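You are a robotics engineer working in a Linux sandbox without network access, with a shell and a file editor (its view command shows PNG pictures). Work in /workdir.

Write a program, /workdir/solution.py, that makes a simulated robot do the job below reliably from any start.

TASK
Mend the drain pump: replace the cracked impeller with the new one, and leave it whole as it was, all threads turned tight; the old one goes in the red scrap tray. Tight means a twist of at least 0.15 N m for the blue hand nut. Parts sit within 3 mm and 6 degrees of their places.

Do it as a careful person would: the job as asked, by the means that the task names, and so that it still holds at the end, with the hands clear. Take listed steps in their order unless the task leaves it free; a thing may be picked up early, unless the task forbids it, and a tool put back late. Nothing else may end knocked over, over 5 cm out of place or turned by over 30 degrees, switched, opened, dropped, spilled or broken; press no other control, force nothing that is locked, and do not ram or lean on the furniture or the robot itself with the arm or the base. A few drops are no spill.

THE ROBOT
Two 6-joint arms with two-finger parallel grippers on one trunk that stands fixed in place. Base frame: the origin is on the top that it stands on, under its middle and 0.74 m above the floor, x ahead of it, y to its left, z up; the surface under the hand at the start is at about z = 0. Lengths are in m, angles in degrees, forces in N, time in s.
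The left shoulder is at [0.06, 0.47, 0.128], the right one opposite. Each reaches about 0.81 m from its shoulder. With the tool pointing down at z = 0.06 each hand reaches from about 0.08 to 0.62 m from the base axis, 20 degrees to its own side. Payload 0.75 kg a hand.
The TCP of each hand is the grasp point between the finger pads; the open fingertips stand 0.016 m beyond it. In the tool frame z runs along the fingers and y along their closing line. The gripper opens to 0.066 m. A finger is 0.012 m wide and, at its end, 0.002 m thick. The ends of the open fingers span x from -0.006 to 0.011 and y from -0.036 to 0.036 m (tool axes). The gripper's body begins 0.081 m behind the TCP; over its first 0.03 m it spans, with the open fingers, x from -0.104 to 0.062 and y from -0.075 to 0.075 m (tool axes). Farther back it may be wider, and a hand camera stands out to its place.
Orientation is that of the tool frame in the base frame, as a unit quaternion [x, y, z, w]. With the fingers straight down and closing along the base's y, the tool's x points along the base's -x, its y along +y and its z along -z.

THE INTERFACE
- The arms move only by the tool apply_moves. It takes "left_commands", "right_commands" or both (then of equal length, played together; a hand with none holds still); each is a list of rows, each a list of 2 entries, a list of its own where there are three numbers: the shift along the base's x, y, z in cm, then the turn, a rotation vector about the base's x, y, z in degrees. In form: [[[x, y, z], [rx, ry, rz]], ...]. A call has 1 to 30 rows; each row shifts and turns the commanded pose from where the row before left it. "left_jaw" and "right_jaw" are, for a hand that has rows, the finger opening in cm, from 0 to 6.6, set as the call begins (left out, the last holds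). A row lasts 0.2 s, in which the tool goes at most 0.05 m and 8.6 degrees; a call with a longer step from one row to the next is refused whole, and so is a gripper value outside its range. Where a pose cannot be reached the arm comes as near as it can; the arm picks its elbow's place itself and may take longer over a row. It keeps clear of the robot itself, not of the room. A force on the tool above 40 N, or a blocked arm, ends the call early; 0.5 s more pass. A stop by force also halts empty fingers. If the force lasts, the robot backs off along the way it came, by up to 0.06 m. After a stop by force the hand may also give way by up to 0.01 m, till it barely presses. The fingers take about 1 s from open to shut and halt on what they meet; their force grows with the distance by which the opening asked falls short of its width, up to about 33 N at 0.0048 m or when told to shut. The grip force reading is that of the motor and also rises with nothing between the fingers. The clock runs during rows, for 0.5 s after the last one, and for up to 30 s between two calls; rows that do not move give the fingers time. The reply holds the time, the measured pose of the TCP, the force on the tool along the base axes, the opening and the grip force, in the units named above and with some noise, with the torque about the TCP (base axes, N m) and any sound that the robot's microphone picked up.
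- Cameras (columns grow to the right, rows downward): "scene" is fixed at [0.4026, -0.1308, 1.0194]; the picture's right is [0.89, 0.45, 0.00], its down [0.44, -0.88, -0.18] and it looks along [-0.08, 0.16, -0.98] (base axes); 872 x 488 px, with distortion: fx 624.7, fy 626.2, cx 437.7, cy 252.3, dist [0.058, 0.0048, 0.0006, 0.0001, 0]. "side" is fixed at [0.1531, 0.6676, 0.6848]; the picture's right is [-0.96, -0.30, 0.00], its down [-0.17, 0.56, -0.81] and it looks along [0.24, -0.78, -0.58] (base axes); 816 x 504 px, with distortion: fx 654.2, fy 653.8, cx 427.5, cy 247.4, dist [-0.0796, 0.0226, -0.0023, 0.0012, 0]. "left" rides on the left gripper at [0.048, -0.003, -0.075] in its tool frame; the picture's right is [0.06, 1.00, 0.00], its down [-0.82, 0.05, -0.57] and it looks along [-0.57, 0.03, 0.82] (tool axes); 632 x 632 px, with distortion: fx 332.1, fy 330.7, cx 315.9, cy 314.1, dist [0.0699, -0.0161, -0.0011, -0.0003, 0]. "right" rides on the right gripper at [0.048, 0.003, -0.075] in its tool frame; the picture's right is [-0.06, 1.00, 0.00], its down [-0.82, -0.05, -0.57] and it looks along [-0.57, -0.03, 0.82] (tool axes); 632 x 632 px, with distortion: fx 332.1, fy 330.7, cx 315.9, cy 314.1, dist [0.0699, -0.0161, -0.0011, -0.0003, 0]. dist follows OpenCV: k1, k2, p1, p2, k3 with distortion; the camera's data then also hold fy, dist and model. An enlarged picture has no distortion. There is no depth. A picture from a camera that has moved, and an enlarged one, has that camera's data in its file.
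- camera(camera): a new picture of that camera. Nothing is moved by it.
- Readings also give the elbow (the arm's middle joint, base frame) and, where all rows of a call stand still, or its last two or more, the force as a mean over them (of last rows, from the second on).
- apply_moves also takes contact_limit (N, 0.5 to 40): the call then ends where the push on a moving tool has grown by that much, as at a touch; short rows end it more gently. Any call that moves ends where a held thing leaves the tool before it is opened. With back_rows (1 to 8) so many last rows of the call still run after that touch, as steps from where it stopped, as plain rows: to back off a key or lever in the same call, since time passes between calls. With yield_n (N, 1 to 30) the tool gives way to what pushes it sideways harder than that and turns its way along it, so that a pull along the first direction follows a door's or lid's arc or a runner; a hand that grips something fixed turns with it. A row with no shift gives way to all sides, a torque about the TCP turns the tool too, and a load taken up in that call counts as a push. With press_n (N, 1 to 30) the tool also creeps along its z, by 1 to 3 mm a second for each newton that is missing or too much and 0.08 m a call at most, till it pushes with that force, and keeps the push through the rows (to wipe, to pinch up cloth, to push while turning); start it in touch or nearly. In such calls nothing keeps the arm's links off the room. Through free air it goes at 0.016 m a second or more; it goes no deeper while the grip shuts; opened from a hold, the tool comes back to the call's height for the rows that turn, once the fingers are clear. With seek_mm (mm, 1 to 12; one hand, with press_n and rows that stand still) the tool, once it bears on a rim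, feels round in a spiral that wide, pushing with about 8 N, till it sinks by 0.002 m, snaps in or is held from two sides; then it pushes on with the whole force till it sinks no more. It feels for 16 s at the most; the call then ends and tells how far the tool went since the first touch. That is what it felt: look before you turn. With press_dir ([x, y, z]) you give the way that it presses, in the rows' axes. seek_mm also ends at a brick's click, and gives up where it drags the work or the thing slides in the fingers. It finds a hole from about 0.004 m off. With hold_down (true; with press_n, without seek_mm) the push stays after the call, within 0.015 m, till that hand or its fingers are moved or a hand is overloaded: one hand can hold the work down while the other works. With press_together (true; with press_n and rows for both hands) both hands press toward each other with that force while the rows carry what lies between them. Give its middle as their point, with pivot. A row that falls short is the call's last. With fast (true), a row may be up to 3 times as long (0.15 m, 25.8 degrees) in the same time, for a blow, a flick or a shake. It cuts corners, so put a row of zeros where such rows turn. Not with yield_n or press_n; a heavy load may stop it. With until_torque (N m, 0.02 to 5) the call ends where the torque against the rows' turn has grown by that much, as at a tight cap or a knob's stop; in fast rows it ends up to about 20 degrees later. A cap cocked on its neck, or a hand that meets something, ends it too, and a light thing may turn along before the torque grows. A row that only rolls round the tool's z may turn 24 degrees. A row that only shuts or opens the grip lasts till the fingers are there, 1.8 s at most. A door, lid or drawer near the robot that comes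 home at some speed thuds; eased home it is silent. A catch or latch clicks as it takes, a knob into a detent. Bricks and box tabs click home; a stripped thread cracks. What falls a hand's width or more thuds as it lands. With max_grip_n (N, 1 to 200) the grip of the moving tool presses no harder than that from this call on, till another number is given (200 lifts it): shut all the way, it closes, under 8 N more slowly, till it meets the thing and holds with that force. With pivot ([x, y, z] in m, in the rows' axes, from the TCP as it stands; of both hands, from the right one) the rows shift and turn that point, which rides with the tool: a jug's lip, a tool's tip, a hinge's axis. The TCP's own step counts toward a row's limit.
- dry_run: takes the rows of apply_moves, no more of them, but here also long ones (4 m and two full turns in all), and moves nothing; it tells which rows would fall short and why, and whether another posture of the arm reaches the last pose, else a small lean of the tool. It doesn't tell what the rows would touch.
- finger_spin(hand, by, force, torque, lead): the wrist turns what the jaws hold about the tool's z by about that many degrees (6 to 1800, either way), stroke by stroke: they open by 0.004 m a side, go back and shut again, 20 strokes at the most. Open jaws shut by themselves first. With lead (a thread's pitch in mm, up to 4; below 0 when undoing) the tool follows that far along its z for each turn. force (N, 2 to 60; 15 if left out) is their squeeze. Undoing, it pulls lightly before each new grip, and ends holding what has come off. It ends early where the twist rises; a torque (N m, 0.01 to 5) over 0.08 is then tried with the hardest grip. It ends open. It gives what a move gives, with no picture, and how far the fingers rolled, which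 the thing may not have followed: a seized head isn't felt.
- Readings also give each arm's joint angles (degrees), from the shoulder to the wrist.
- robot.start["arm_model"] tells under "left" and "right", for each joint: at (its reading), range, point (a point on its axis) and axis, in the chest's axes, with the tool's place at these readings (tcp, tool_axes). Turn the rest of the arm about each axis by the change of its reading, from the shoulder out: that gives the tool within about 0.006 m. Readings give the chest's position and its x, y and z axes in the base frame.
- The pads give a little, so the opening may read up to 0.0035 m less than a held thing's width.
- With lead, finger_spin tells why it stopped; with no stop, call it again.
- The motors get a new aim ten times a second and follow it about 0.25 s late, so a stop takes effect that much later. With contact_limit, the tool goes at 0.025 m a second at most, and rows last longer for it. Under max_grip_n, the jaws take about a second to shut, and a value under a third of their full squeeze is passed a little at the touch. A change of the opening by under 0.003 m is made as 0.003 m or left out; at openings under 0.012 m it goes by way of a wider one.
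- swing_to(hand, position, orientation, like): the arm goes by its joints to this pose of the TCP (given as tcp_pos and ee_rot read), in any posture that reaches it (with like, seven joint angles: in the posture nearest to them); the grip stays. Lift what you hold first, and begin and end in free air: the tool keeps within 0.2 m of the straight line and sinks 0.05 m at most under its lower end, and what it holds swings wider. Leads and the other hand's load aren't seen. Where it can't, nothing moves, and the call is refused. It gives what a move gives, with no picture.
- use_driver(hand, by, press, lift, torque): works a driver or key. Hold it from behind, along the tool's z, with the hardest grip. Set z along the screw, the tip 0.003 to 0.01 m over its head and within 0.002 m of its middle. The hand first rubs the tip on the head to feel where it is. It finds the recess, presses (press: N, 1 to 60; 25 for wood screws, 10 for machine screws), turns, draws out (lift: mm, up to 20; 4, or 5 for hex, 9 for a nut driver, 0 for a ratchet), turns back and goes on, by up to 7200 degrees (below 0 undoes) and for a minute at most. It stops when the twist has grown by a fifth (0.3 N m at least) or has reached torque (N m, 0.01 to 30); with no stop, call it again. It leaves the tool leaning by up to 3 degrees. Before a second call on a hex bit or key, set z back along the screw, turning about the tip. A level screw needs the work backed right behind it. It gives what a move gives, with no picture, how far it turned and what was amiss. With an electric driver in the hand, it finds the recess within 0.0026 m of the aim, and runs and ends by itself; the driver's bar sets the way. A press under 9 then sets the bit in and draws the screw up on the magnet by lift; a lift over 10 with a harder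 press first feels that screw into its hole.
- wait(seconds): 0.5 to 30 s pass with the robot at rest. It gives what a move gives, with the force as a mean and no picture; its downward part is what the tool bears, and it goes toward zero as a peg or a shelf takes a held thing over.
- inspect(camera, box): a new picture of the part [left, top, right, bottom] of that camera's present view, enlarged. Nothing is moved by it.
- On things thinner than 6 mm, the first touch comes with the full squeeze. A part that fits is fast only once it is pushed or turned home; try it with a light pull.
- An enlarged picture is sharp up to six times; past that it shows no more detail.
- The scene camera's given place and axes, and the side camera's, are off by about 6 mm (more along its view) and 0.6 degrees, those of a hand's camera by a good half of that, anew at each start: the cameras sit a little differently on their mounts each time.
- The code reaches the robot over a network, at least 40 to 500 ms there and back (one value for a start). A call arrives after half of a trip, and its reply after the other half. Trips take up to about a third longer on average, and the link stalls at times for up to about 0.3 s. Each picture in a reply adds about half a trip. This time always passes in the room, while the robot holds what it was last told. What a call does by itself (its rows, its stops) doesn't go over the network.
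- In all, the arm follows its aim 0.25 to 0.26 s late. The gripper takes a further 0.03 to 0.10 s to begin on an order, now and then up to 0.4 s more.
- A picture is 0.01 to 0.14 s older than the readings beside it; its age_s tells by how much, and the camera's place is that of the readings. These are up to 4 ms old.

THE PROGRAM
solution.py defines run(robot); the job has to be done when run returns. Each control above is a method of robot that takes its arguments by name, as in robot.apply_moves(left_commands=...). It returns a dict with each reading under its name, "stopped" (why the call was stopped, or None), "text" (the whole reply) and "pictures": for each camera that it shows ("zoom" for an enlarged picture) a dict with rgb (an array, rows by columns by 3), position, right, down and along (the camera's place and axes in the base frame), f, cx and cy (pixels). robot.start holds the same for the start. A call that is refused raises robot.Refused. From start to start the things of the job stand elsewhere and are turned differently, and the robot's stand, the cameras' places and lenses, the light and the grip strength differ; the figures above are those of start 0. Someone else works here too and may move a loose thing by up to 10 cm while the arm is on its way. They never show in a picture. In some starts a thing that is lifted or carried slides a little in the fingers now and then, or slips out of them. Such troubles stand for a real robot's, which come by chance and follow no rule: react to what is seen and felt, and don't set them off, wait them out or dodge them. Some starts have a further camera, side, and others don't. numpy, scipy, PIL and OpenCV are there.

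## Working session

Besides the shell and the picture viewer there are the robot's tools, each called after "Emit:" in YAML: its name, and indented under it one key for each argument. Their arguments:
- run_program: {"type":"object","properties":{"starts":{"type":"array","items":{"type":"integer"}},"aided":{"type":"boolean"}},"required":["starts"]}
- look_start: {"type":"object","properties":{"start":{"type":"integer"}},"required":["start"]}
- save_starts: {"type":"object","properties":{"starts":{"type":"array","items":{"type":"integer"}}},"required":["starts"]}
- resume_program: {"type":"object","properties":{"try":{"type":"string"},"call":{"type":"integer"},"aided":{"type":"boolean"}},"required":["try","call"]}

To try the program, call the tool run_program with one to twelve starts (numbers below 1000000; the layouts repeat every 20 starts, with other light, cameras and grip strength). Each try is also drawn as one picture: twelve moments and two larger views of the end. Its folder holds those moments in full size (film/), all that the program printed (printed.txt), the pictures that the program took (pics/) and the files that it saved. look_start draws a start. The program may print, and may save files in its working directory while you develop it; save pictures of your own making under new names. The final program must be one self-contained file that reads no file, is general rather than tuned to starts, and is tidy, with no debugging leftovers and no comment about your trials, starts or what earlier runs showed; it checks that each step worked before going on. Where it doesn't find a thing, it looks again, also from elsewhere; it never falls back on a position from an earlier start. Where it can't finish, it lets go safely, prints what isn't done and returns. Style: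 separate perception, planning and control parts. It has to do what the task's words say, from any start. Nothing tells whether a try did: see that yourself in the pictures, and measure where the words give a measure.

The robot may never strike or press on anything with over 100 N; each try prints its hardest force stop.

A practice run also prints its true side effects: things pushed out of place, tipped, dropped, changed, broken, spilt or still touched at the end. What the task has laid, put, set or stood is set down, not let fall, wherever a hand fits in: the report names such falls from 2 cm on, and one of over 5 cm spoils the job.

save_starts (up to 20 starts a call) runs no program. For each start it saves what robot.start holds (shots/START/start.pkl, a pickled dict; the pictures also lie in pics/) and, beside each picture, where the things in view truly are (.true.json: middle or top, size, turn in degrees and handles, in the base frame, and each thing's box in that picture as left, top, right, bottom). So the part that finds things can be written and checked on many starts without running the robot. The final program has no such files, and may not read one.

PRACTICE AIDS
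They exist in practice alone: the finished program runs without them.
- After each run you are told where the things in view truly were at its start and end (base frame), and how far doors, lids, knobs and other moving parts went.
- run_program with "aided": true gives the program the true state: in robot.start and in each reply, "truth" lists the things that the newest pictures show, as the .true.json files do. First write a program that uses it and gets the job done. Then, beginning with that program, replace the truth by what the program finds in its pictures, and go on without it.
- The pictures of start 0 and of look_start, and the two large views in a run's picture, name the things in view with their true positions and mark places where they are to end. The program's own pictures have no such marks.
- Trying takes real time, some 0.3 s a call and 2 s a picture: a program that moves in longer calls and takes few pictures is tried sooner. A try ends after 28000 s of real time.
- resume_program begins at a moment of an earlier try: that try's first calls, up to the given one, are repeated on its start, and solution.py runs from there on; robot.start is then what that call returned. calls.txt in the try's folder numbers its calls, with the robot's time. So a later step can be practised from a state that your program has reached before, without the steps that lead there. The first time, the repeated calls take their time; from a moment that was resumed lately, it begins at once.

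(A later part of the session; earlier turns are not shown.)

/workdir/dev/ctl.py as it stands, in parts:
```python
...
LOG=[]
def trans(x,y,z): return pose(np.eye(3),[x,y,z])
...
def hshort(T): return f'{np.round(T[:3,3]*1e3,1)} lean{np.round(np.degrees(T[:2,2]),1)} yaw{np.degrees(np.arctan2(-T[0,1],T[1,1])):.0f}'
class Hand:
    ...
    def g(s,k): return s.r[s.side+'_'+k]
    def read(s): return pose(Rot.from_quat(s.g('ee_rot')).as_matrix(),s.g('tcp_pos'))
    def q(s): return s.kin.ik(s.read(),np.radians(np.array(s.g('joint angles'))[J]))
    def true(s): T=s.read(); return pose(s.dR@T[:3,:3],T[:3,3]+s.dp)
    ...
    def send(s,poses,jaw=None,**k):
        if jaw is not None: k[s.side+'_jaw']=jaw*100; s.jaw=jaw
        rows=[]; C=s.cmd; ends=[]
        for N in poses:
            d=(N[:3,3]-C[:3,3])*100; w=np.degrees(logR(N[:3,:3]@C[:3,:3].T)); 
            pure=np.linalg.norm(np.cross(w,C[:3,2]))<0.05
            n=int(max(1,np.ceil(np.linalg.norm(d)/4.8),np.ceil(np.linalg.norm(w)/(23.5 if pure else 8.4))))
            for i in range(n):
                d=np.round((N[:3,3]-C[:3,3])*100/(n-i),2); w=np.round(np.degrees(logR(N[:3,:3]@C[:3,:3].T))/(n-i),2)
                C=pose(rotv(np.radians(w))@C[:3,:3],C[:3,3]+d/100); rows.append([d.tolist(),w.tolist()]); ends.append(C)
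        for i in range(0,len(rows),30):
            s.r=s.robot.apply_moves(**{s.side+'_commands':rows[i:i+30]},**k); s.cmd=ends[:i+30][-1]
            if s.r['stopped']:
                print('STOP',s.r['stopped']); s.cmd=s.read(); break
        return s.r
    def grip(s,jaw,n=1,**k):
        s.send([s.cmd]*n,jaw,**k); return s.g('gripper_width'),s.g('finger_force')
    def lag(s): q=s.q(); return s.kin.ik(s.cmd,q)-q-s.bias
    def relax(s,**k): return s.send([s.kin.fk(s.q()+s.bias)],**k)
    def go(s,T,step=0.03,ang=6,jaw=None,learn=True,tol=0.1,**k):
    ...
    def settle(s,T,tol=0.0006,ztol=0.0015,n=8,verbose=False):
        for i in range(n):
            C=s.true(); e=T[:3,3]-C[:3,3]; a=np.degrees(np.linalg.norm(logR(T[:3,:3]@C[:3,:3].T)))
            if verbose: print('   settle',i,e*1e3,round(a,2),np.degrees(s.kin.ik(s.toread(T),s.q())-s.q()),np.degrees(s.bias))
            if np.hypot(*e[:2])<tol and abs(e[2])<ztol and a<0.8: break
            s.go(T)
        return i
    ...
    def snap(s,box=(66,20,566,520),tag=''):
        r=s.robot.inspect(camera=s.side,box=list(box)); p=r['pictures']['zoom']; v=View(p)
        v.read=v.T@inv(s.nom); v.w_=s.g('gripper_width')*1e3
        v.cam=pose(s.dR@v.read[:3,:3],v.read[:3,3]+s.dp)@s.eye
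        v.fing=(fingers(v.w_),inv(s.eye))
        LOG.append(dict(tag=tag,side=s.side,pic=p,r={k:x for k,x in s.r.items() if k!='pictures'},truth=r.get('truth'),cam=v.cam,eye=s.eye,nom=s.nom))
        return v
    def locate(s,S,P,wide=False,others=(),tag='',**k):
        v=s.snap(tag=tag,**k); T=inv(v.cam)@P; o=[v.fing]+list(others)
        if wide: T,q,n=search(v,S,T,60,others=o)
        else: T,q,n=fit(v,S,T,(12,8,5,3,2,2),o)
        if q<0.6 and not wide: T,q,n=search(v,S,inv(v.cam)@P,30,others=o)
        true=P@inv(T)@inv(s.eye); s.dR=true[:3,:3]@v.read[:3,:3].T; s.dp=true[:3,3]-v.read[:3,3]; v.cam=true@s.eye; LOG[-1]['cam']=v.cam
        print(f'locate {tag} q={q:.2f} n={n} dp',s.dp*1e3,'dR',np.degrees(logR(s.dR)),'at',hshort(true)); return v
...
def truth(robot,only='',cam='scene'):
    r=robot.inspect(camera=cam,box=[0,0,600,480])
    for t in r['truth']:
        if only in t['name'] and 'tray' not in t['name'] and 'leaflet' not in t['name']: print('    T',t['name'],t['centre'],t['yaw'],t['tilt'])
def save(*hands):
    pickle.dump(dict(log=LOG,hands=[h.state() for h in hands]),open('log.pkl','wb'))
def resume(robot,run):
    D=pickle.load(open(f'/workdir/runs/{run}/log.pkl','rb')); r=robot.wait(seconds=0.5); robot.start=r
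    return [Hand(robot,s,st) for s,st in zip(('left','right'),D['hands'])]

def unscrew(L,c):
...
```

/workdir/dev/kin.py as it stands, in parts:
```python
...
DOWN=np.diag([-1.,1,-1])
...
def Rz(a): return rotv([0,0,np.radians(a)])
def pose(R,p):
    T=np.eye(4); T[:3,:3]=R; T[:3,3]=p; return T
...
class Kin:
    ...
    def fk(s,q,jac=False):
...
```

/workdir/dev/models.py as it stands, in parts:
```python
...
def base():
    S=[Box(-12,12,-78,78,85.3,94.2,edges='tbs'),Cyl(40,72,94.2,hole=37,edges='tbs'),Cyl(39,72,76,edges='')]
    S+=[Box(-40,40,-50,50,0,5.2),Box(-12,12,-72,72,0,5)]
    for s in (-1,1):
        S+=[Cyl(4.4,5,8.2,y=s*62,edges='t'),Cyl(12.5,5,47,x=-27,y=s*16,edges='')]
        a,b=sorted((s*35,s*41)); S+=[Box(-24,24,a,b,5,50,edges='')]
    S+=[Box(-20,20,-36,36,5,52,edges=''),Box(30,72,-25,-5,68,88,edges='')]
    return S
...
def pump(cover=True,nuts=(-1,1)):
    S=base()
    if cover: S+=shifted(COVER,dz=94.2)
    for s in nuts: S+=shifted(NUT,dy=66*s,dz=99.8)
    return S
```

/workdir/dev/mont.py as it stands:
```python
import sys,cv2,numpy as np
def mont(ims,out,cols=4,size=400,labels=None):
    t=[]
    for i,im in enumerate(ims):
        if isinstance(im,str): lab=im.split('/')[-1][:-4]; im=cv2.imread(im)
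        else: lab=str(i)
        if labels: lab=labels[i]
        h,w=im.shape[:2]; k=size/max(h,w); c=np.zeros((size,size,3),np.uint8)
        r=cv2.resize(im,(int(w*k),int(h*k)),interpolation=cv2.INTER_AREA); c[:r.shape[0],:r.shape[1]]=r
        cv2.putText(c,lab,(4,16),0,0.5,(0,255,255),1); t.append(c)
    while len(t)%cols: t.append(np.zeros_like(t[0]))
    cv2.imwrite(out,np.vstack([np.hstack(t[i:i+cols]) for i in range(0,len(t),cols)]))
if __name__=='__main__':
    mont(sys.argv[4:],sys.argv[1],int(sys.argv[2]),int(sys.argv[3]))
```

View /workdir/v/card.png

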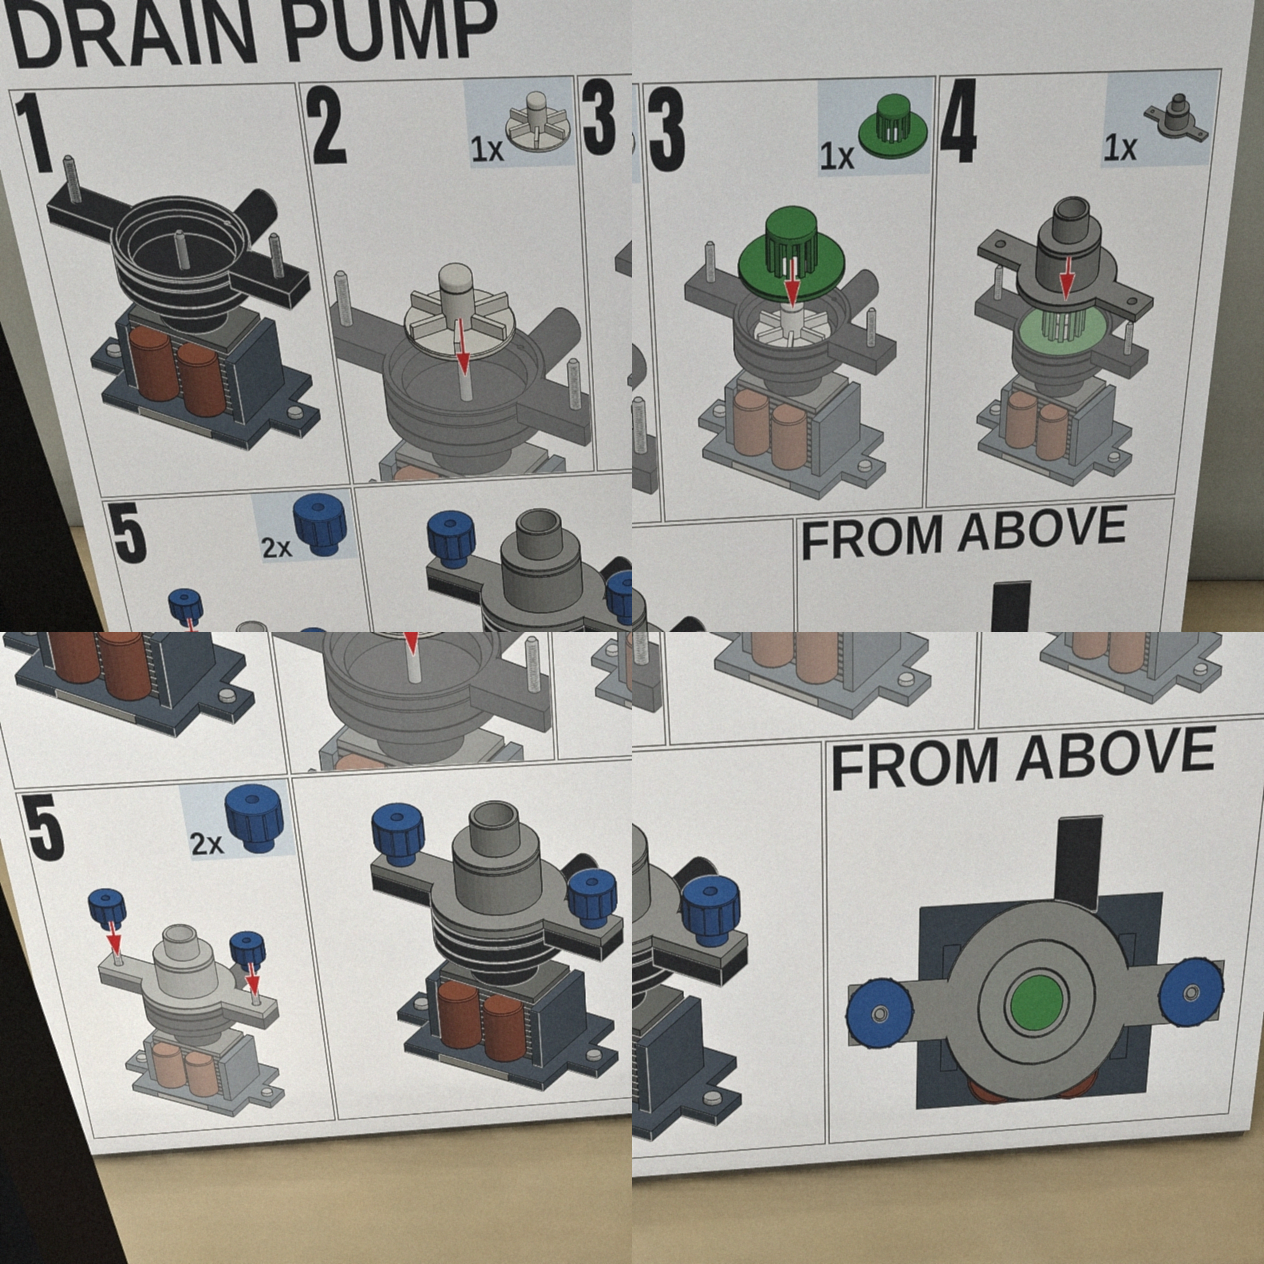

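View /workdir/v/pump.png

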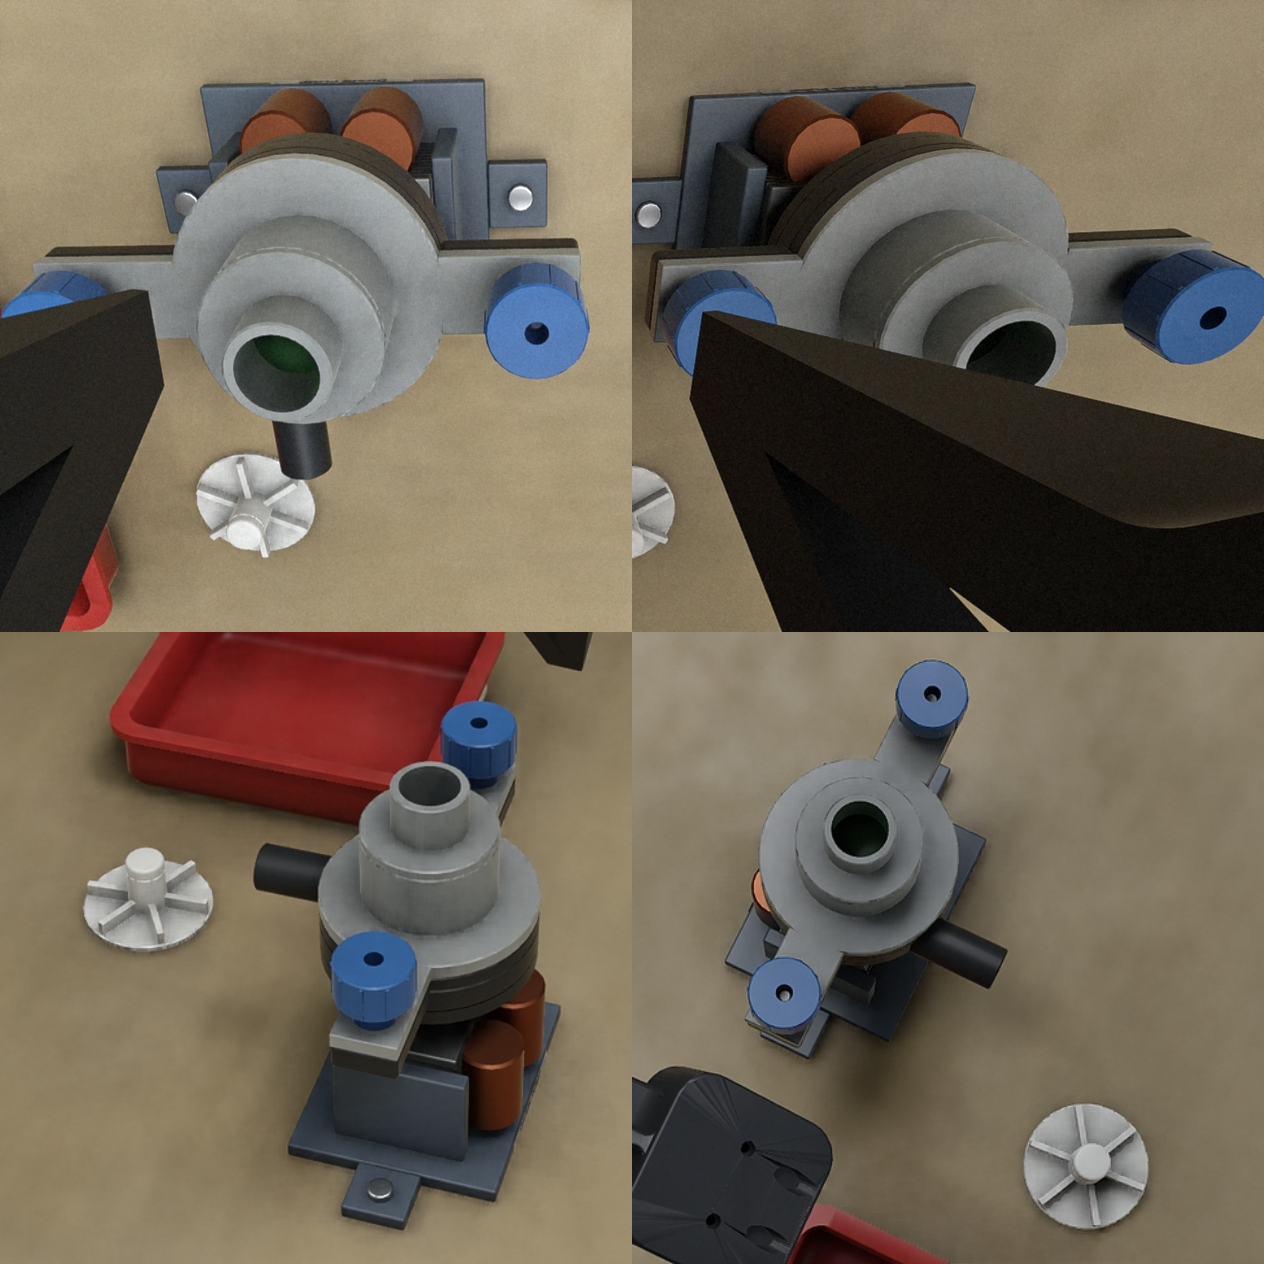

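```bash
cd /workdir; cat runs/009_start5/printed.txt; cat shots/5/pics/*scene.true.json 2>/dev/null | head -150; ls shots/5 shots/5/pics
```

```text
left eye 1.0 [-2.99 -2.06  0.3 ]
right eye 1.0 [-1.59 -0.76  7.1 ]
locate  q=0.86 n=976 dp [2.33 2.38 1.31] dR [ 0.39  0.   -3.15] at [252.8 103.8 219.1] lean[-0.   0.6] yaw-3
locate  q=0.88 n=552 dp [1.83 1.76 0.42] dR [ 0.41 -0.06 -3.33] at [279.5 166.6 161.1] lean[ 0.  -0.5] yaw-0
   settle 0 [  0.47   0.34 -16.62] 0.48 [-0.05  0.99  1.99 -0.07 -2.56  0.18] [ 0.14 -0.26  0.05 -0.04 -0.73  0.19]
   settle 1 [-0.23 -1.06 -1.32] 0.39 [ 0.21  0.42 -0.28 -0.17  0.22  0.26] [ 0.26 -0.01 -0.12 -0.04 -0.6   0.37]
   settle 2 [-0.23 -0.06  0.38] 0.15 [-0.01 -0.05 -0.01  0.09  0.04 -0.15] [ 0.26 -0.04 -0.13  0.01 -0.57  0.29]
   settle 0 [ 0.97 -0.36 -0.22] 0.27 [-0.07  0.01  0.03 -0.04 -0.29 -0.17] [ 0.26 -0.03 -0.1  -0.01 -0.75  0.16]
   settle 1 [ 1.17 -0.46  0.88] 0.5 [-0.05  0.04 -0.23 -0.11  0.04  0.45] [ 0.2  -0.03 -0.1  -0.01 -0.73  0.43]
   settle 2 [ 0.17 -0.26  0.48] 0.25 [ 0.   -0.03 -0.06 -0.01 -0.    0.24] [ 0.18 -0.03 -0.13 -0.02 -0.74  0.57]
locate  q=0.89 n=475 dp [1.59 1.17 0.35] dR [ 0.44 -0.05 -3.42] at [279.7 165.7 124.8] lean[-0.1 -0.1] yaw-0
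0 back [281.4 165.2 127.7] lean[0.3 0.4] yaw142 3 held [279.5 166.7 124.4] lean[ 0.1 -0.1] yaw143 (0.0267, 32.9) turned [279.9 167.3 125.2] lean[ 0.5 -0.4] yaw104 [0.2, 0.2, 0.0] pull 0.1 [3.5, -2.6, -17.3] 0.0267
1 back [279.1 168.5 124.8] lean[ 0.4 -0.2] yaw141 1 held [279.7 166.3 125.1] lean[-0.1  0.3] yaw141 (0.0267, 33.1) turned [280.  166.7 125.8] lean[-0.1 -0.1] yaw104 [-0.6, 1.5, -3.9] pull 1.2 [0.5, -1.2, -22.5] 0.0271
2 back [279.6 167.7 127.1] lean[-0.4  0.2] yaw142 1 held [280.2 165.9 127.5] lean[-0.  -0.1] yaw142 (0.0267, 32.5) turned [280.1 166.2 128. ] lean[ 0.2 -0.3] yaw104 [-1.9, 3.5, -8.4] pull 0.5 [-0.5, -0.9, -25.3] 0.0271
3 back [279.6 167.7 128.3] lean[0.  0.1] yaw141 1 held [281.4 164.8 127.9] lean[0.2 0.1] yaw141 (0.0267, 33.7) turned [280.6 164.5 128.5] lean[ 0.4 -0.1] yaw103 [0.6, 0.9, -2.9] pull 0.1 [2.0, -0.9, -21.7] 0.0267
4 back [279.5 165.8 128.8] lean[-0.   0.2] yaw141 0 held [280.4 165.6 129. ] lean[0.3 0.1] yaw141 (0.0267, 32.4) turned [280.1 165.6 129.7] lean[ 0.4 -0.2] yaw104 [-0.1, 0.8, -3.9] pull 1.7 [0.7, 1.7, -24.7] 0.0271
5 back [278.9 167.4 129. ] lean[0.4 0.3] yaw141 3 held [279.9 166.2 129. ] lean[-0. -0.] yaw141 (0.0264, 32.4) turned [280.1 166.5 129.7] lean[ 0.3 -0.4] yaw104 [-1.2, 0.3, 1.4] pull 0.5 [-1.4, 0.3, -20.7] 0.0264
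6 back [281.7 168.6 129.8] lean[ 0.1 -0.2] yaw141 3 held [280.1 166.2 129. ] lean[ 0.3 -0.4] yaw141 (0.0257, 33.2) turned [280.  166.5 129.5] lean[ 0.9 -0.7] yaw104 [-0.1, 1.6, -0.5] pull 6.6 [-0.1, 0.1, -4.2] 0.0257
    T blue hand nut [0.281, 0.166, 0.126] -1.0 1
    T blue hand nut [0.28, 0.034, 0.113] -90.0 0
[282.2 164.6 167.6] lean[ 1.4 -1.1] yaw104
    T blue hand nut [0.28, 0.166, 0.155] -105.0 0
    T blue hand nut [0.28, 0.034, 0.113] -90.0 0
{"time_s": 0.0, "things": [{"name": "new impeller", "centre": [0.169, -0.043, 0.014], "size": [0.054, 0.051, 0.027], "yaw": -121.0, "tilt": 0, "foot_top_z": [0.0, 0.027], "box": [425, 251, 459, 285]}, {"name": "fluff sieve", "centre": [0.28, 0.1, 0.103], "size": [0.072, 0.072, 0.03], "yaw": -90.0, "tilt": 0, "foot_top_z": [0.088, 0.118], "box": [314, 201, 328, 211]}, {"name": "pump cover", "centre": [0.28, 0.1, 0.121], "size": [0.158, 0.08, 0.054], "yaw": -90.0, "tilt": 0, "foot_top_z": [0.094, 0.148], "box": [274, 187, 380, 241]}, {"name": "blue hand nut", "centre": [0.28, 0.166, 0.113], "size": [0.028, 0.027, 0.026], "yaw": -90.0, "tilt": 0, "foot_top_z": [0.1, 0.126], "box": [268, 212, 289, 235]}, {"name": "blue hand nut", "centre": [0.28, 0.034, 0.113], "size": [0.028, 0.027, 0.026], "yaw": -90.0, "tilt": 0, "foot_top_z": [0.1, 0.126], "box": [357, 185, 377, 208]}, {"name": "red scrap tray", "top": [0.28, -0.24, 0.003], "size": [0.11, 0.13], "yaw": -90.0}, {"name": "red scrap tray", "centre": [0.28, -0.24, 0.018], "size": [0.12, 0.14, 0.035], "yaw": -90.0, "tilt": 0, "foot_top_z": [0.0, 0.035], "box": [486, 109, 591, 217]}, {"name": "leaflet", "centre": [0.571, 0.014, 0.133], "size": [0.42, 0.193, 0.265], "yaw": -95.0, "tilt": 0, "foot_top_z": [0.0, 0.265], "box": [159, -4, 419, 121]}]}shots/5:
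pics
start.pkl

shots/5/pics:
000_left.json
000_left.png
000_left.true.json
000_right.json
000_right.png
000_right.true.json
000_scene.json
000_scene.png
000_scene.true.json
000_side.json
000_side.png
000_side.true.json
```

```bash
cd /workdir; cat > solution.py <<'E'
import sys; sys.path.insert(0,'/workdir/dev')
from ctl import *
def run(robot):
    L,R=resume(robot,'009_start5')
    P=trans(0.28,0.1,0)
    at=lambda x,y,z,yaw=0: P@pose(Rz(yaw)@DOWN,np.array([x,y,z])*1e-3)
    def setdown(x,y,z,jaw,yaw=0):
        L.go(at(x,y,z+60,yaw)); L.go(at(x,y,z+10,yaw),step=0.015); a=hshort(L.true()); t=L.r['time']
        r=L.send([L.cmd]*6,press_n=2); print('setdown',a,'->',hshort(L.true()),r['time']-t); print(r['text'])
        r=robot.wait(seconds=0.5); L.r=r; print(hshort(L.true()),L.g('mean force'))
        L.cmd=L.kin.fk(L.q()+L.bias)
        L.grip(jaw); print('open',hshort(L.true())); L.go(at(x,y,z+70,yaw)); print('up',hshort(L.true()))
    L.go(at(0,66,190)); L.go(at(-80,150,190))
    setdown(-80,150,18,0.042); truth(robot,'nut'); L.snap(tag='nut parked')
    L.go(at(-80,150,200)); S=pump(nuts=(-1,))
    L.go(at(-10,56,170)); L.locate(S,P,True,tag='stud')
    L.go(at(0,-66,190)); L.go(at(0,-66,160)); L.locate(S,P,True)
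    L.settle(at(0,-66,145)); L.go(at(0,-66,125),step=0.01); L.settle(at(0,-66,125)); L.locate(S,P)
    unscrew(L,at(0,-66,125)[:3,3])
    L.go(trans(0,0,0.03)@L.true(),step=0.005)
    L.go(at(0,-66,200,50)); L.go(at(0,-66,200,0)); L.snap(tag='nut held'); L.go(at(0,160,200))
    setdown(0,160,18,0.042); truth(robot,'nut')
    L.go(at(0,160,200)); L.go(at(0,0,200)); S=pump(nuts=()); L.locate(S,P,True,tag='cover')
    L.settle(at(0,0,170)); L.go(at(0,0,146),step=0.01); L.settle(at(0,0,146)); L.locate(S,P,tag='cover')
    save(L,R)
E
```

```text
(no output)
```

Emit:
resume_program:
  try: "009_start5"
  call: 81
  aided: true

```text
start 5: the program ran to its end; ended at 307 s after 117 calls; force stops 0; side effects: dp cover is still touched; picture: runs/010_start5/film.png
truly, at the start (base frame, m): new impeller middle [0.169, -0.043, 0.014], turned -121.0 degrees; fluff sieve middle [0.28, 0.1, 0.103], turned -90.0 degrees; pump cover middle [0.28, 0.1, 0.121], turned -90.0 degrees; blue hand nut middle [0.28, 0.166, 0.113], turned -90.0 degrees; blue hand nut middle [0.28, 0.034, 0.113], turned -90.0 degrees; red scrap tray top [0.28, -0.24, 0.003], turned -90.0 degrees; red scrap tray middle [0.28, -0.24, 0.018], turned -90.0 degrees; leaflet middle [0.571, 0.014, 0.133], turned -95.0 degrees
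truly, at the end (base frame, m): new impeller middle [0.169, -0.043, 0.014], turned -121.0 degrees; fluff sieve middle [0.28, 0.1, 0.103], turned -90.0 degrees; pump cover middle [0.28, 0.101, 0.121], turned -90.0 degrees; blue hand nut middle [0.198, 0.253, 0.013], turned -106.0 degrees; blue hand nut middle [0.275, 0.262, 0.013], turned -73.0 degrees; red scrap tray top [0.28, -0.24, 0.003], turned -90.0 degrees; leaflet middle [0.571, 0.014, 0.133], turned -95.0 degrees; red scrap tray middle [0.28, -0.24, 0.018], turned -90.0 degrees
8.8] lean[0.1 0.4] yaw132 1 held [279.8  34.5 125.9] lean[ 0.1 -0.3] yaw132 (0.0257, 32.8) turned [280.2  34.3 127. ] lean[0.  0.1] yaw95 [3.9, -5.6, 6.4] pull 0.9 [-2.7, 4.1, -27.7] 0.0257
3 back [278.1  33.8 125.7] lean[-0.   0.3] yaw132 3 held [279.9  34.3 128.9] lean[ 0.1 -0. ] yaw132 (0.0257, 33.1) turned [280.4  34.5 129.5] lean[-0.3  0.8] yaw95 [5.0, -8.6, 5.5] pull 0.8 [0.0, -0.5, -26.8] 0.0257
4 back [279.4  35.1 130.4] lean[-0.4  1. ] yaw132 2 held [281.5  32.5 130.4] lean[ 0.  -0.6] yaw132 (0.0257, 32.5) turned [280.5  32.  131.3] lean[-0.6  0.2] yaw95 [0.4, -1.5, 0.8] pull 1.0 [-3.3, 7.2, -22.1] 0.0257
5 back [280.7  30.5 130.7] lean[-0.8  1.1] yaw132 3 held [278.9  35.3 130.5] lean[-0.  0.] yaw132 (0.0257, 33.4) turned [280.1  35.  131.6] lean[-0.   0.3] yaw95 [5.9, -12.3, 1.6] pull 0.3 [3.1, -3.3, -26.8] 0.0257
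6 back [278.1  34.8 130.5] lean[0.  0.4] yaw132 2 held [278.9  35.7 131. ] lean[-0.4  0.4] yaw133 (0.0257, 32.8) turned [280.   35.7 131.6] lean[-0.6  0.8] yaw95 [6.1, -10.8, 3.7] pull 5.6 [2.2, -6.1, -5.9] 0.0257
setdown [280.8 260.2  31.8] lean[ 0.  -0.2] yaw-0 -> [278.  263.4  31.8] lean[-0.8  0.6] yaw-0 2.0
time: 289.6
left_tcp_pos: [0.2764, 0.2619, 0.0306]
left_ee_rot: [-0.026, 1.0, 0.001, -0.008]
left_contact_force: [-1.0, -1.7, 3.5]
left_mean force: [0.06, -0.82, 4.42]
left_wrist_torque: [0.13, 0.12, -0.02]
left_gripper_width: 0.0257
left_finger_force: 33.3
left_joint angles: [43.5, 2.8, 0.0, 127.6, 0.8, 50.3, 45.9]
left_elbow: [0.1141, 0.419, 0.4249]
right_tcp_pos: [0.2448, -0.3041, 0.3083]
right_ee_rot: [0.0, 1.0, 0.01, 0.007]
right_contact_force: [0.9, -0.1, 0.2]
right_mean force: [-0.13, -0.08, -0.12]
right_wrist_torque: [-0.02, -0.02, 0.01]
right_gripper_width: 0.066
right_finger_force: 0.2
right_joint angles: [41.7, -19.8, 0.0, 94.9, 0.3, 103.7, 41.7]
right_elbow: [0.0262, -0.5001, 0.43]
left joints allow a turn about the tool's z of: [220.0, -130.0]
chest position: [0.0, -0.0, 0.1279]
chest axes: [[1.0, 0.0, 0.0], [0.0, 1.0, 0.0], [0.0, 0.0, 1.0]]
[278.  263.4  31.8] lean[-0.8  0.5] yaw-0 [-0.41, -1.13, 3.74]
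open [278.9 262.7  31.7] lean[-0.5  0.2] yaw-0
up [280.8 261.   86. ] lean[-0.2  0.2] yaw0
    T blue hand nut [0.198, 0.253, 0.013] -106.0 0
    T blue hand nut [0.275, 0.262, 0.013] -73.0 0
locate cover q=0.90 n=760 dp [1.76 2.04 1.1 ] dR [ 0.38 -0.04 -3.23] at [279.2 100.4 192.8] lean[-0.3  0.4] yaw-0
locate cover q=0.85 n=643 dp [1.88 0.64 1.02] dR [ 0.66  0.02 -3.27] at [279.6  99.  145.8] lean[-0.3  0.4] yaw-0
```

```bash
cd /workdir; head -50 runs/010_start5/printed.txt; ls runs/010_start5/pics; tail -40 runs/010_start5/calls.txt | cut -c1-150
```

```text
setdown [198.9 253.5  26.2] lean[0.2 0.1] yaw-0 -> [198.6 253.7  23.8] lean[0.2 0.1] yaw-0 2.0999999999999943
time: 138.1
left_tcp_pos: [0.197, 0.2525, 0.0234]
left_ee_rot: [-0.028, 1.0, -0.003, 0.001]
left_contact_force: [0.5, -0.1, 8.0]
left_mean force: [0.6, -0.07, 7.23]
left_wrist_torque: [-0.1, -0.02, 0.02]
left_gripper_width: 0.0257
left_finger_force: 33.2
left_joint angles: [57.7, -3.7, 0.0, 137.6, 0.2, 45.8, 60.8]
left_elbow: [0.0812, 0.436, 0.431]
right_tcp_pos: [0.2449, -0.304, 0.3081]
right_ee_rot: [0.0, 1.0, 0.009, 0.007]
right_contact_force: [0.0, 0.1, 0.1]
right_mean force: [0.05, 0.01, -0.08]
right_wrist_torque: [-0.02, 0.02, -0.02]
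right_gripper_width: 0.066
right_finger_force: 0.1
right_joint angles: [41.7, -19.8, 0.0, 94.9, 0.3, 103.7, 41.7]
right_elbow: [0.0262, -0.5001, 0.43]
left joints allow a turn about the tool's z of: [230.0, -110.0]
chest position: [0.0, -0.0, 0.1279]
chest axes: [[1.0, 0.0, 0.0001], [0.0, 1.0, 0.0001], [-0.0001, -0.0001, 1.0]]
[198.6 253.7  23.8] lean[0.2 0.1] yaw-0 [0.85, -0.73, 7.26]
open [197.6 253.7  23.2] lean[-0.2  0.2] yaw-0
up [199.1 251.1  85.3] lean[-0.6  0.9] yaw0
    T blue hand nut [0.198, 0.253, 0.013] -106.0 0
    T blue hand nut [0.28, 0.034, 0.113] -90.0 0
locate stud q=0.92 n=507 dp [1.7  1.77 1.24] dR [ 0.29 -0.02 -3.28] at [270.1 155.1 165.6] lean[-0.5  0.5] yaw-0
locate  q=0.88 n=568 dp [1.39 1.69 1.6 ] dR [ 0.39 -0.16 -3.2 ] at [278.9  34.1 157.6] lean[-0.1  0.3] yaw0
locate  q=0.91 n=477 dp [1.61 1.49 1.2 ] dR [ 0.46 -0.15 -3.18] at [280.1  34.7 123.9] lean[-0.2  0.2] yaw0
0 back [278.7  34.  123.2] lean[ 0.2 -1.2] yaw132 3 held [280.8  33.6 126. ] lean[-0.1  0.1] yaw132 (0.0261, 32.9) turned [280.4  33.3 126.9] lean[-0.6  0.4] yaw95 [4.0, -6.7, 7.0] pull 0.7 [2.3, 0.5, -21.7] 0.0261
1 back [280.   32.7 125.1] lean[-0.8  0.3] yaw132 2 held [280.1  34.2 128.2] lean[ 0.4 -0.2] yaw132 (0.0257, 32.7) turned [280.3  34.1 129.1] lean[0.1 0.4] yaw95 [2.8, -5.5, 5.1] pull 0.8 [0.0, 0.7, -25.8] 0.0257
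2 back [279.1  33.1 128.8] lean[0.1 0.4] yaw132 1 held [279.8  34.5 125.9] lean[ 0.1 -0.3] yaw132 (0.0257, 32.8) turned [280.2  34.3 127. ] lean[0.  0.1] yaw95 [3.9, -5.6, 6.4] pull 0.9 [-2.7, 4.1, -27.7] 0.0257
3 back [278.1  33.8 125.7] lean[-0.   0.3] yaw132 3 held [279.9  34.3 128.9] lean[ 0.1 -0. ] yaw132 (0.0257, 33.1) turned [280.4  34.5 129.5] lean[-0.3  0.8] yaw95 [5.0, -8.6, 5.5] pull 0.8 [0.0, -0.5, -26.8] 0.0257
4 back [279.4  35.1 130.4] lean[-0.4  1. ] yaw132 2 held [281.5  32.5 130.4] lean[ 0.  -0.6] yaw132 (0.0257, 32.5) turned [280.5  32.  131.3] lean[-0.6  0.2] yaw95 [0.4, -1.5, 0.8] pull 1.0 [-3.3, 7.2, -22.1] 0.0257
5 back [280.7  30.5 130.7] lean[-0.8  1.1] yaw132 3 held [278.9  35.3 130.5] lean[-0.  0.] yaw132 (0.0257, 33.4) turned [280.1  35.  131.6] lean[-0.   0.3] yaw95 [5.9, -12.3, 1.6] pull 0.3 [3.1, -3.3, -26.8] 0.0257
6 back [278.1  34.8 130.5] lean[0.  0.4] yaw132 2 held [278.9  35.7 131. ] lean[-0.4  0.4] yaw133 (0.0257, 32.8) turned [280.   35.7 131.6] lean[-0.6  0.8] yaw95 [6.1, -10.8, 3.7] pull 5.6 [2.2, -6.1, -5.9] 0.0257
setdown [280.8 260.2  31.8] lean[ 0.  -0.2] yaw-0 -> [278.  263.4  31.8] lean[-0.8  0.6] yaw-0 2.0
time: 289.6
left_tcp_pos: [0.2764, 0.2619, 0.0306]
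left_ee_rot: [-0.026, 1.0, 0.001, -0.008]
left_contact_force: [-1.0, -1.7, 3.5]
left_mean force: [0.06, -0.82, 4.42]
left_wrist_torque: [0.13, 0.12, -0.02]
left_gripper_width: 0.0257
left_finger_force: 33.3
left_joint angles: [43.5, 2.8, 0.0, 127.6, 0.8, 50.3, 45.9]
left_elbow: [0.1141, 0.419, 0.4249]
right_tcp_pos: [0.2448, -0.3041, 0.3083]
112_zoom.json
112_zoom.png
113_zoom.json
113_zoom.png
117_zoom.json
117_zoom.png
120_zoom.json
120_zoom.png
135_zoom.json
135_zoom.png
213_zoom.json
213_zoom.png
221_zoom.json
221_zoom.png
225_zoom.json
225_zoom.png
233_zoom.json
233_zoom.png
159 247.8 s apply_moves
160 248.8 s apply_moves
161 249.8 s apply_moves
162 250.9 s apply_moves
163 252.3 s apply_moves
164 253.3 s apply_moves
165 257.4 s apply_moves
166 258.5 s apply_moves
167 259.5 s apply_moves
168 260.8 s apply_moves
169 264.6 s apply_moves
170 265.6 s apply_moves
171 266.6 s apply_moves
172 268.1 s apply_moves
173 269.0 s apply_moves
174 272.9 s apply_moves
175 273.9 s apply_moves
176 275.9 s apply_moves
177 278.4 s apply_moves
178 281.1 s apply_moves
179 281.5 s inspect
180 284.1 s apply_moves
181 285.9 s apply_moves
182 287.6 s apply_moves
183 289.6 s apply_moves
184 290.9 s wait
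185 292.1 s apply_moves
186 293.4 s apply_moves
187 293.7 s inspect
188 295.5 s apply_moves
189 297.5 s apply_moves
190 297.9 s inspect
191 299.4 s apply_moves
192 300.4 s apply_moves
193 301.4 s apply_moves
194 302.9 s apply_moves
195 303.9 s apply_moves
196 305.0 s apply_moves
197 306.0 s apply_moves
198 306.3 s inspect
```

```bash
cd /workdir; cat > solution.py <<'E'
import sys; sys.path.insert(0,'/workdir/dev')
from ctl import *
def run(robot):
    L,R=resume(robot,'010_start5')
    P=trans(0.28,0.1,0)
    at=lambda x,y,z,yaw=0: P@pose(Rz(yaw)@DOWN,np.array([x,y,z])*1e-3)
    def setdown(x,y,z,jaw,yaw=0):
        L.go(at(x,y,z+60,yaw)); L.go(at(x,y,z+10,yaw),step=0.015); a=hshort(L.true()); t=L.r['time']
        r=L.send([trans(0,0,-0.002*i)@L.cmd for i in range(1,14)],contact_limit=8); print('setdown',a,'->',hshort(L.true()),r['time']-t,L.g('contact_force'))
        L.relax()
        L.grip(jaw); print('open',hshort(L.true())); L.go(at(x,y,z+70,yaw)); print('up',hshort(L.true()))
    print(L.grip(0,max_grip_n=200)); L.relax(); L.snap(tag='cover held')
    L.go(at(0,0,186),step=0.005); print(hshort(L.true()),L.g('contact_force')); L.snap(tag='cover held'); 
    L.go(at(0,0,230)); L.snap(tag='cover held');truth(robot,'cover')
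    L.go(at(120,220,230)); setdown(120,220,52,0.042); truth(robot,'cover'); L.snap(tag='cover parked')
    L.go(at(120,220,200)); S=base()
    for x,y,z,yaw in ((-10,0,200,0),(0,40,160,60),(0,-30,160,-50),(0,0,140,0)):
        L.go(at(x,y,z,yaw),jaw=0.066); L.locate(S,P,True,tag='sieve')
    L.grip(0.04)
    save(L,R)
E
```

```text
(no output)
```

Emit:
resume_program:
  try: "010_start5"
  call: 198
  aided: true

```text
start 5: the program ran to its end; ended at 348 s after 28 calls; force stops 0; side effects: none; picture: runs/011_start5/film.png
truly, at the start (base frame, m): new impeller middle [0.169, -0.043, 0.014], turned -121.0 degrees; fluff sieve middle [0.28, 0.1, 0.103], turned -90.0 degrees; pump cover middle [0.28, 0.1, 0.121], turned -90.0 degrees; blue hand nut middle [0.28, 0.166, 0.113], turned -90.0 degrees; blue hand nut middle [0.28, 0.034, 0.113], turned -90.0 degrees; red scrap tray top [0.28, -0.24, 0.003], turned -90.0 degrees; red scrap tray middle [0.28, -0.24, 0.018], turned -90.0 degrees; leaflet middle [0.571, 0.014, 0.133], turned -95.0 degrees
truly, at the end (base frame, m): new impeller middle [0.169, -0.043, 0.014], turned -121.0 degrees; fluff sieve middle [0.28, 0.1, 0.103], turned -90.0 degrees; pump cover middle [0.404, 0.314, 0.027], turned -90.0 degrees; blue hand nut middle [0.198, 0.253, 0.013], turned -106.0 degrees; blue hand nut middle [0.277, 0.261, 0.013], turned -73.0 degrees; cracked impeller middle [0.28, 0.1, 0.092], turned -90.0 degrees; red scrap tray top [0.28, -0.24, 0.003], turned -90.0 degrees; leaflet middle [0.571, 0.014, 0.133], turned -95.0 degrees; red scrap tray middle [0.28, -0.24, 0.018], turned -90.0 degrees
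(0.0271, 32.7)
[279.5  99.2 178.5] lean[0.1 0.2] yaw1 [-0.9, 0.3, -4.6]
    T pump cover [0.279, 0.102, 0.201] -90.0 0
STOP stopped in row 7 (left hand): the force on the tool changed by as much as was asked; the commanded pose now lies on the row's line, as far along as the tool got
setdown [401.5 320.4  61.1] lean[0.3 0.2] yaw0 -> [402.9 319.7  53.2] lean[0.4 0.1] yaw0 2.3000000000000114 [1.2, -0.6, 1.3]
open [405.  313.9  60.1] lean[ 0.1 -0.6] yaw-0
up [402.7 314.  137.2] lean[ 0.7 -1.2] yaw-0
    T pump cover [0.404, 0.314, 0.027] -90.0 0
locate sieve q=0.71 n=526 dp [1.82 2.22 1.94] dR [ 0.36 -0.16 -3.48] at [270.9 101.6 199.8] lean[-0.1 -0.7] yaw-1
locate sieve q=0.66 n=209 dp [0.96 2.13 1.84] dR [ 0.48 -0.07 -3.35] at [279.  137.7 160.3] lean[-0.1  0.3] yaw60
locate sieve q=0.72 n=256 dp [1.32 0.95 2.2 ] dR [ 0.43 -0.03 -3.47] at [280.9  68.6 160.8] lean[-0.3  0.2] yaw-50
locate sieve q=0.69 n=455 dp [1.52 1.35 1.91] dR [ 0.59 -0.17 -3.54] at [280.3 101.6 139.3] lean[-0.1 -0.1] yaw-0
```

```bash
cd /workdir; ls runs/011_start5/pics/*.png; python3 dev/mont.py v/m.png 3 500 $(ls runs/011_start5/pics/*.png | sed -n '1p;2p;3p;6p;7p;8p;9p;10p') runs/010_start5/pics/117_zoom.png
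```

```text
runs/011_start5/pics/234_zoom.png
runs/011_start5/pics/238_zoom.png
runs/011_start5/pics/241_zoom.png
runs/011_start5/pics/243_zoom.png
runs/011_start5/pics/244_zoom.png
runs/011_start5/pics/252_zoom.png
runs/011_start5/pics/253_zoom.png
runs/011_start5/pics/257_zoom.png
runs/011_start5/pics/259_zoom.png
runs/011_start5/pics/261_zoom.png
runs/011_start5/pics/263_zoom.png
```

View /workdir/v/m.png

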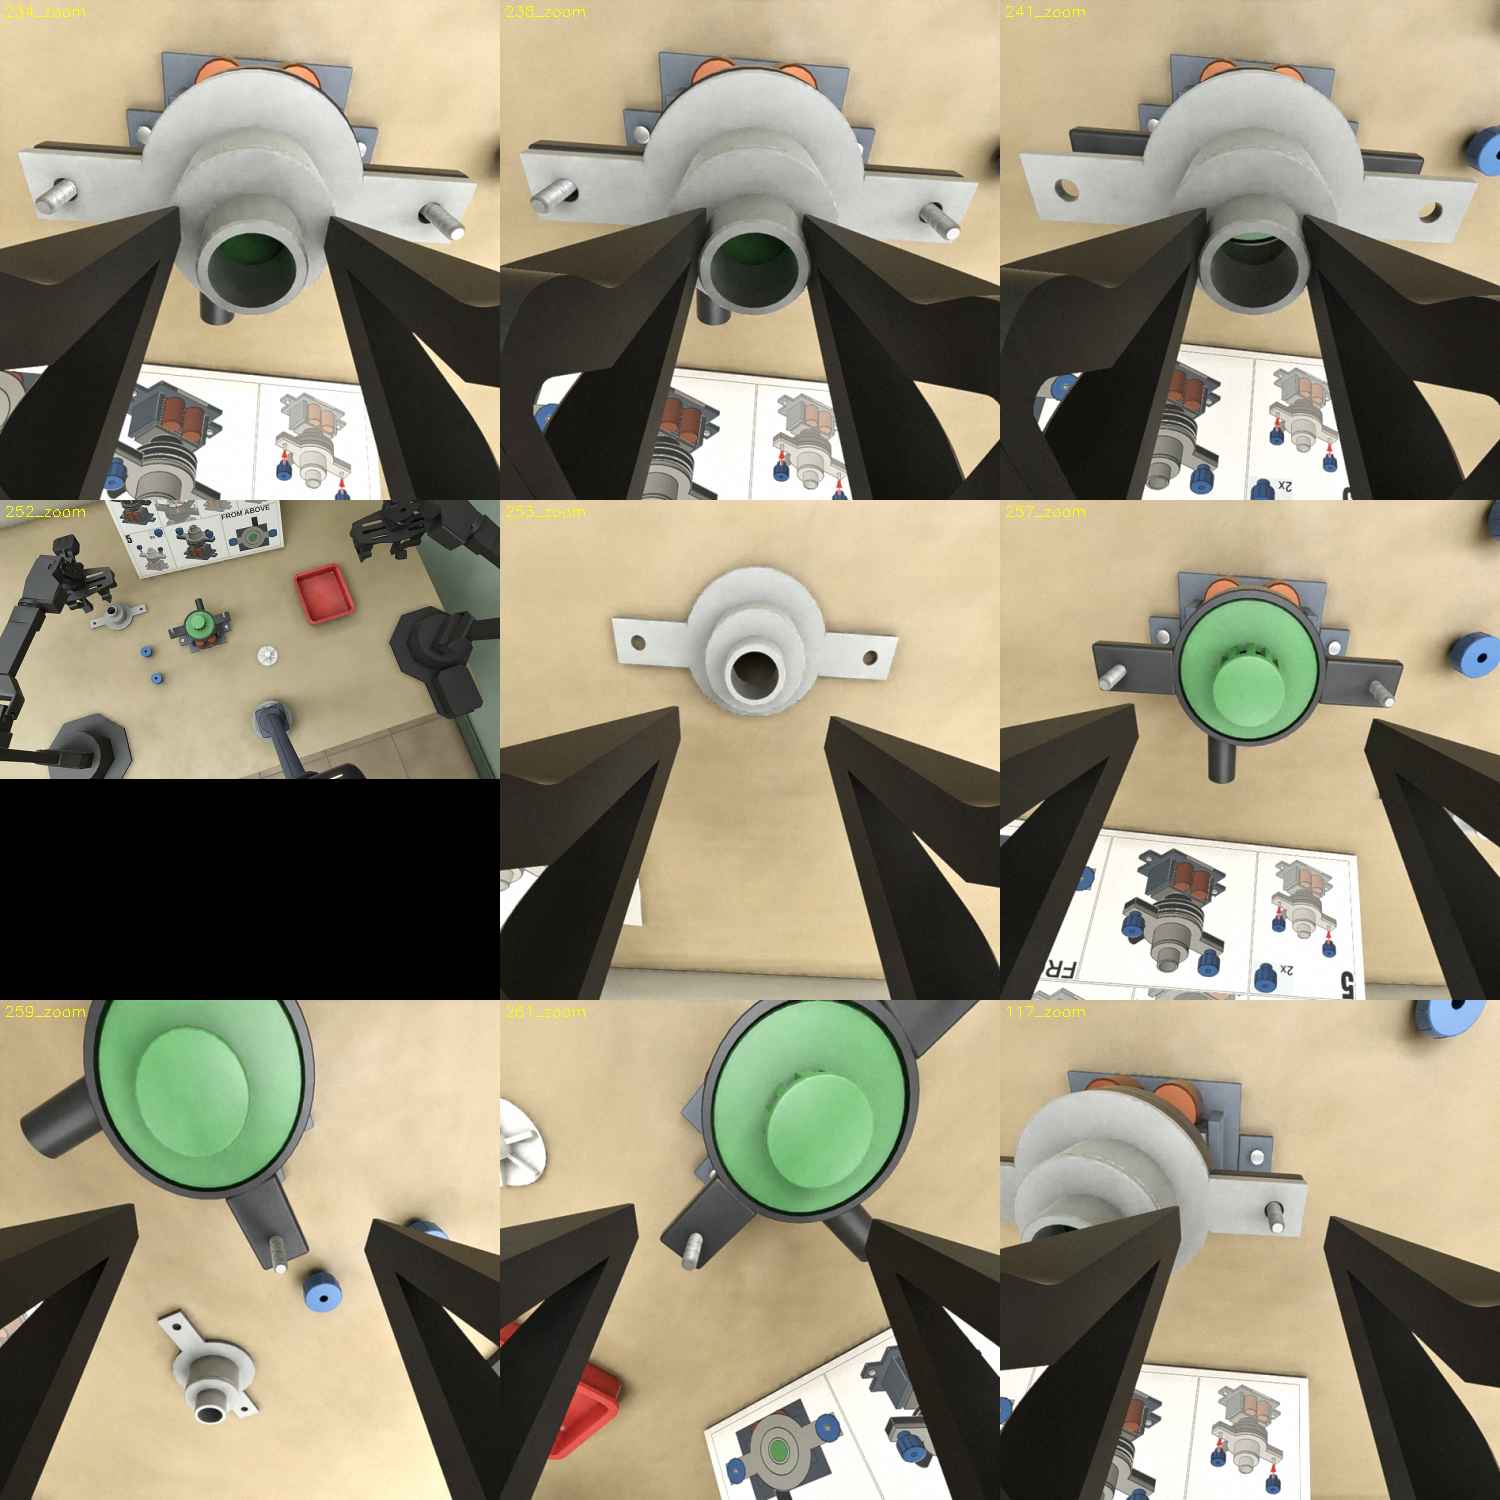

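```bash
cd /workdir; python3 - <<'E'
import re
s=open('dev/ctl.py').read()
s=s.replace("s.cmd=ends[:i+30][-1]\n","s.cmd=ends[:i+30][-1]\n            CALLS.append(dict(side=s.side,ends=ends[i:i+30],k=k,r={a:x for a,x in s.r.items() if a not in('pictures','truth')}))\n")
s=s.replace("LOG=[]","LOG=[];CALLS=[]").replace("dict(log=LOG,","dict(log=LOG,calls=CALLS,")
s=s.replace("    def grip(s,","""    def sync(s):
        T=s.read(); s.r=s.robot.swing_to(hand=s.side,position=T[:3,3].tolist(),orientation=Rot.from_matrix(T[:3,:3]).as_quat().tolist(),like=s.g('joint angles')); s.cmd=T; s.bias=np.radians([0,-0.4,0.1,0,-0.7,0])
        print('sync',hshort(T),'->',hshort(s.read()),s.r['time'])
    def grip(s,""")
open('dev/ctl.py','w').write(s)
E
cat > solution.py <<'E'
import sys; sys.path.insert(0,'/workdir/dev')
from ctl import *
def run(robot):
    L,R=resume(robot,'011_start5')
    P=trans(0.28,0.1,0); S=base()
    at=lambda x,y,z,yaw=0: P@pose(Rz(yaw)@DOWN,np.array([x,y,z])*1e-3)
    def setdown(x,y,z,jaw,yaw=0):
        L.go(at(x,y,z+60,yaw)); L.settle(at(x,y,z+10,yaw),tol=0.002); print(hshort(L.true()),L.g('contact_force'))
        for k in range(7):
            L.go(trans(0,0,-0.003)@L.true(),learn=False); print('  down',hshort(L.true()),L.g('contact_force'),np.degrees(L.lag()))
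        L.relax()
        L.grip(jaw); print('open',hshort(L.true())); L.go(at(x,y,z+70,yaw)); print('up',hshort(L.true()))
    L.go(at(0,0,170),jaw=0.05); L.sync()
    L.settle(at(0,0,135),verbose=True); L.go(at(0,0,114),step=0.01); L.settle(at(0,0,114),verbose=True)
    print(L.grip(0,max_grip_n=15,n=8)); L.relax(); L.snap(tag='sieve held')
    L.go(at(0,0,160),step=0.005); print(hshort(L.true()),L.g('contact_force')); L.snap(tag='sieve held'); 
    L.go(at(0,0,200)); L.snap(tag='sieve held');truth(robot,'sieve')
    L.go(at(-10,250,200)); setdown(-10,250,26,0.05); truth(robot,'sieve'); L.grip(0.066); L.snap(tag='sieve parked')
    L.go(at(-70,250,70));L.snap(tag='sieve parked'); L.go(at(-110,250,40));L.snap(tag='sieve parked'); L.go(at(-60,250,200))
    for x,y,z,yaw in ((-10,0,200,0),(-30,0,140,0),(0,0,140,60),(0,0,130,0)):
        L.go(at(x,y,z,yaw),jaw=0.066); L.locate(S,P,True,tag='old')
    r=robot.inspect(camera='scene',box=[0,0,600,480]); print([t for t in r['truth'] if 'impeller' in t['name']])
    L.grip(0.03); L.settle(at(0,0,125)); L.go(at(0,0,104),step=0.01); L.settle(at(0,0,104),verbose=True)
    print(L.grip(0,max_grip_n=200)); L.relax(); L.snap(tag='old held')
    for k in range(4): L.go(trans(0,0,0.004)@L.true(),learn=False); print('  up',hshort(L.true()),L.g('contact_force'),np.degrees(L.lag()))
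    L.go(at(0,0,150),step=0.005); L.snap(tag='old held'); truth(robot,'cracked')
    L.go(at(0,0,180)); L.go(at(-110,40,180)); setdown(-110,40,25,0.03); L.grip(0.066); L.snap(tag='old parked'); truth(robot,'cracked')
    L.go(at(-110,40,180))
    for x,y,z,yaw in ((-10,0,180,0),(-40,0,140,0),(0,0,140,60),(0,0,130,0),(0,40,135,0)):
        L.go(at(x,y,z,yaw),jaw=0.066); L.locate(S,P,True,tag='empty')
    save(L,R)
E
```

```text
(no output)
```

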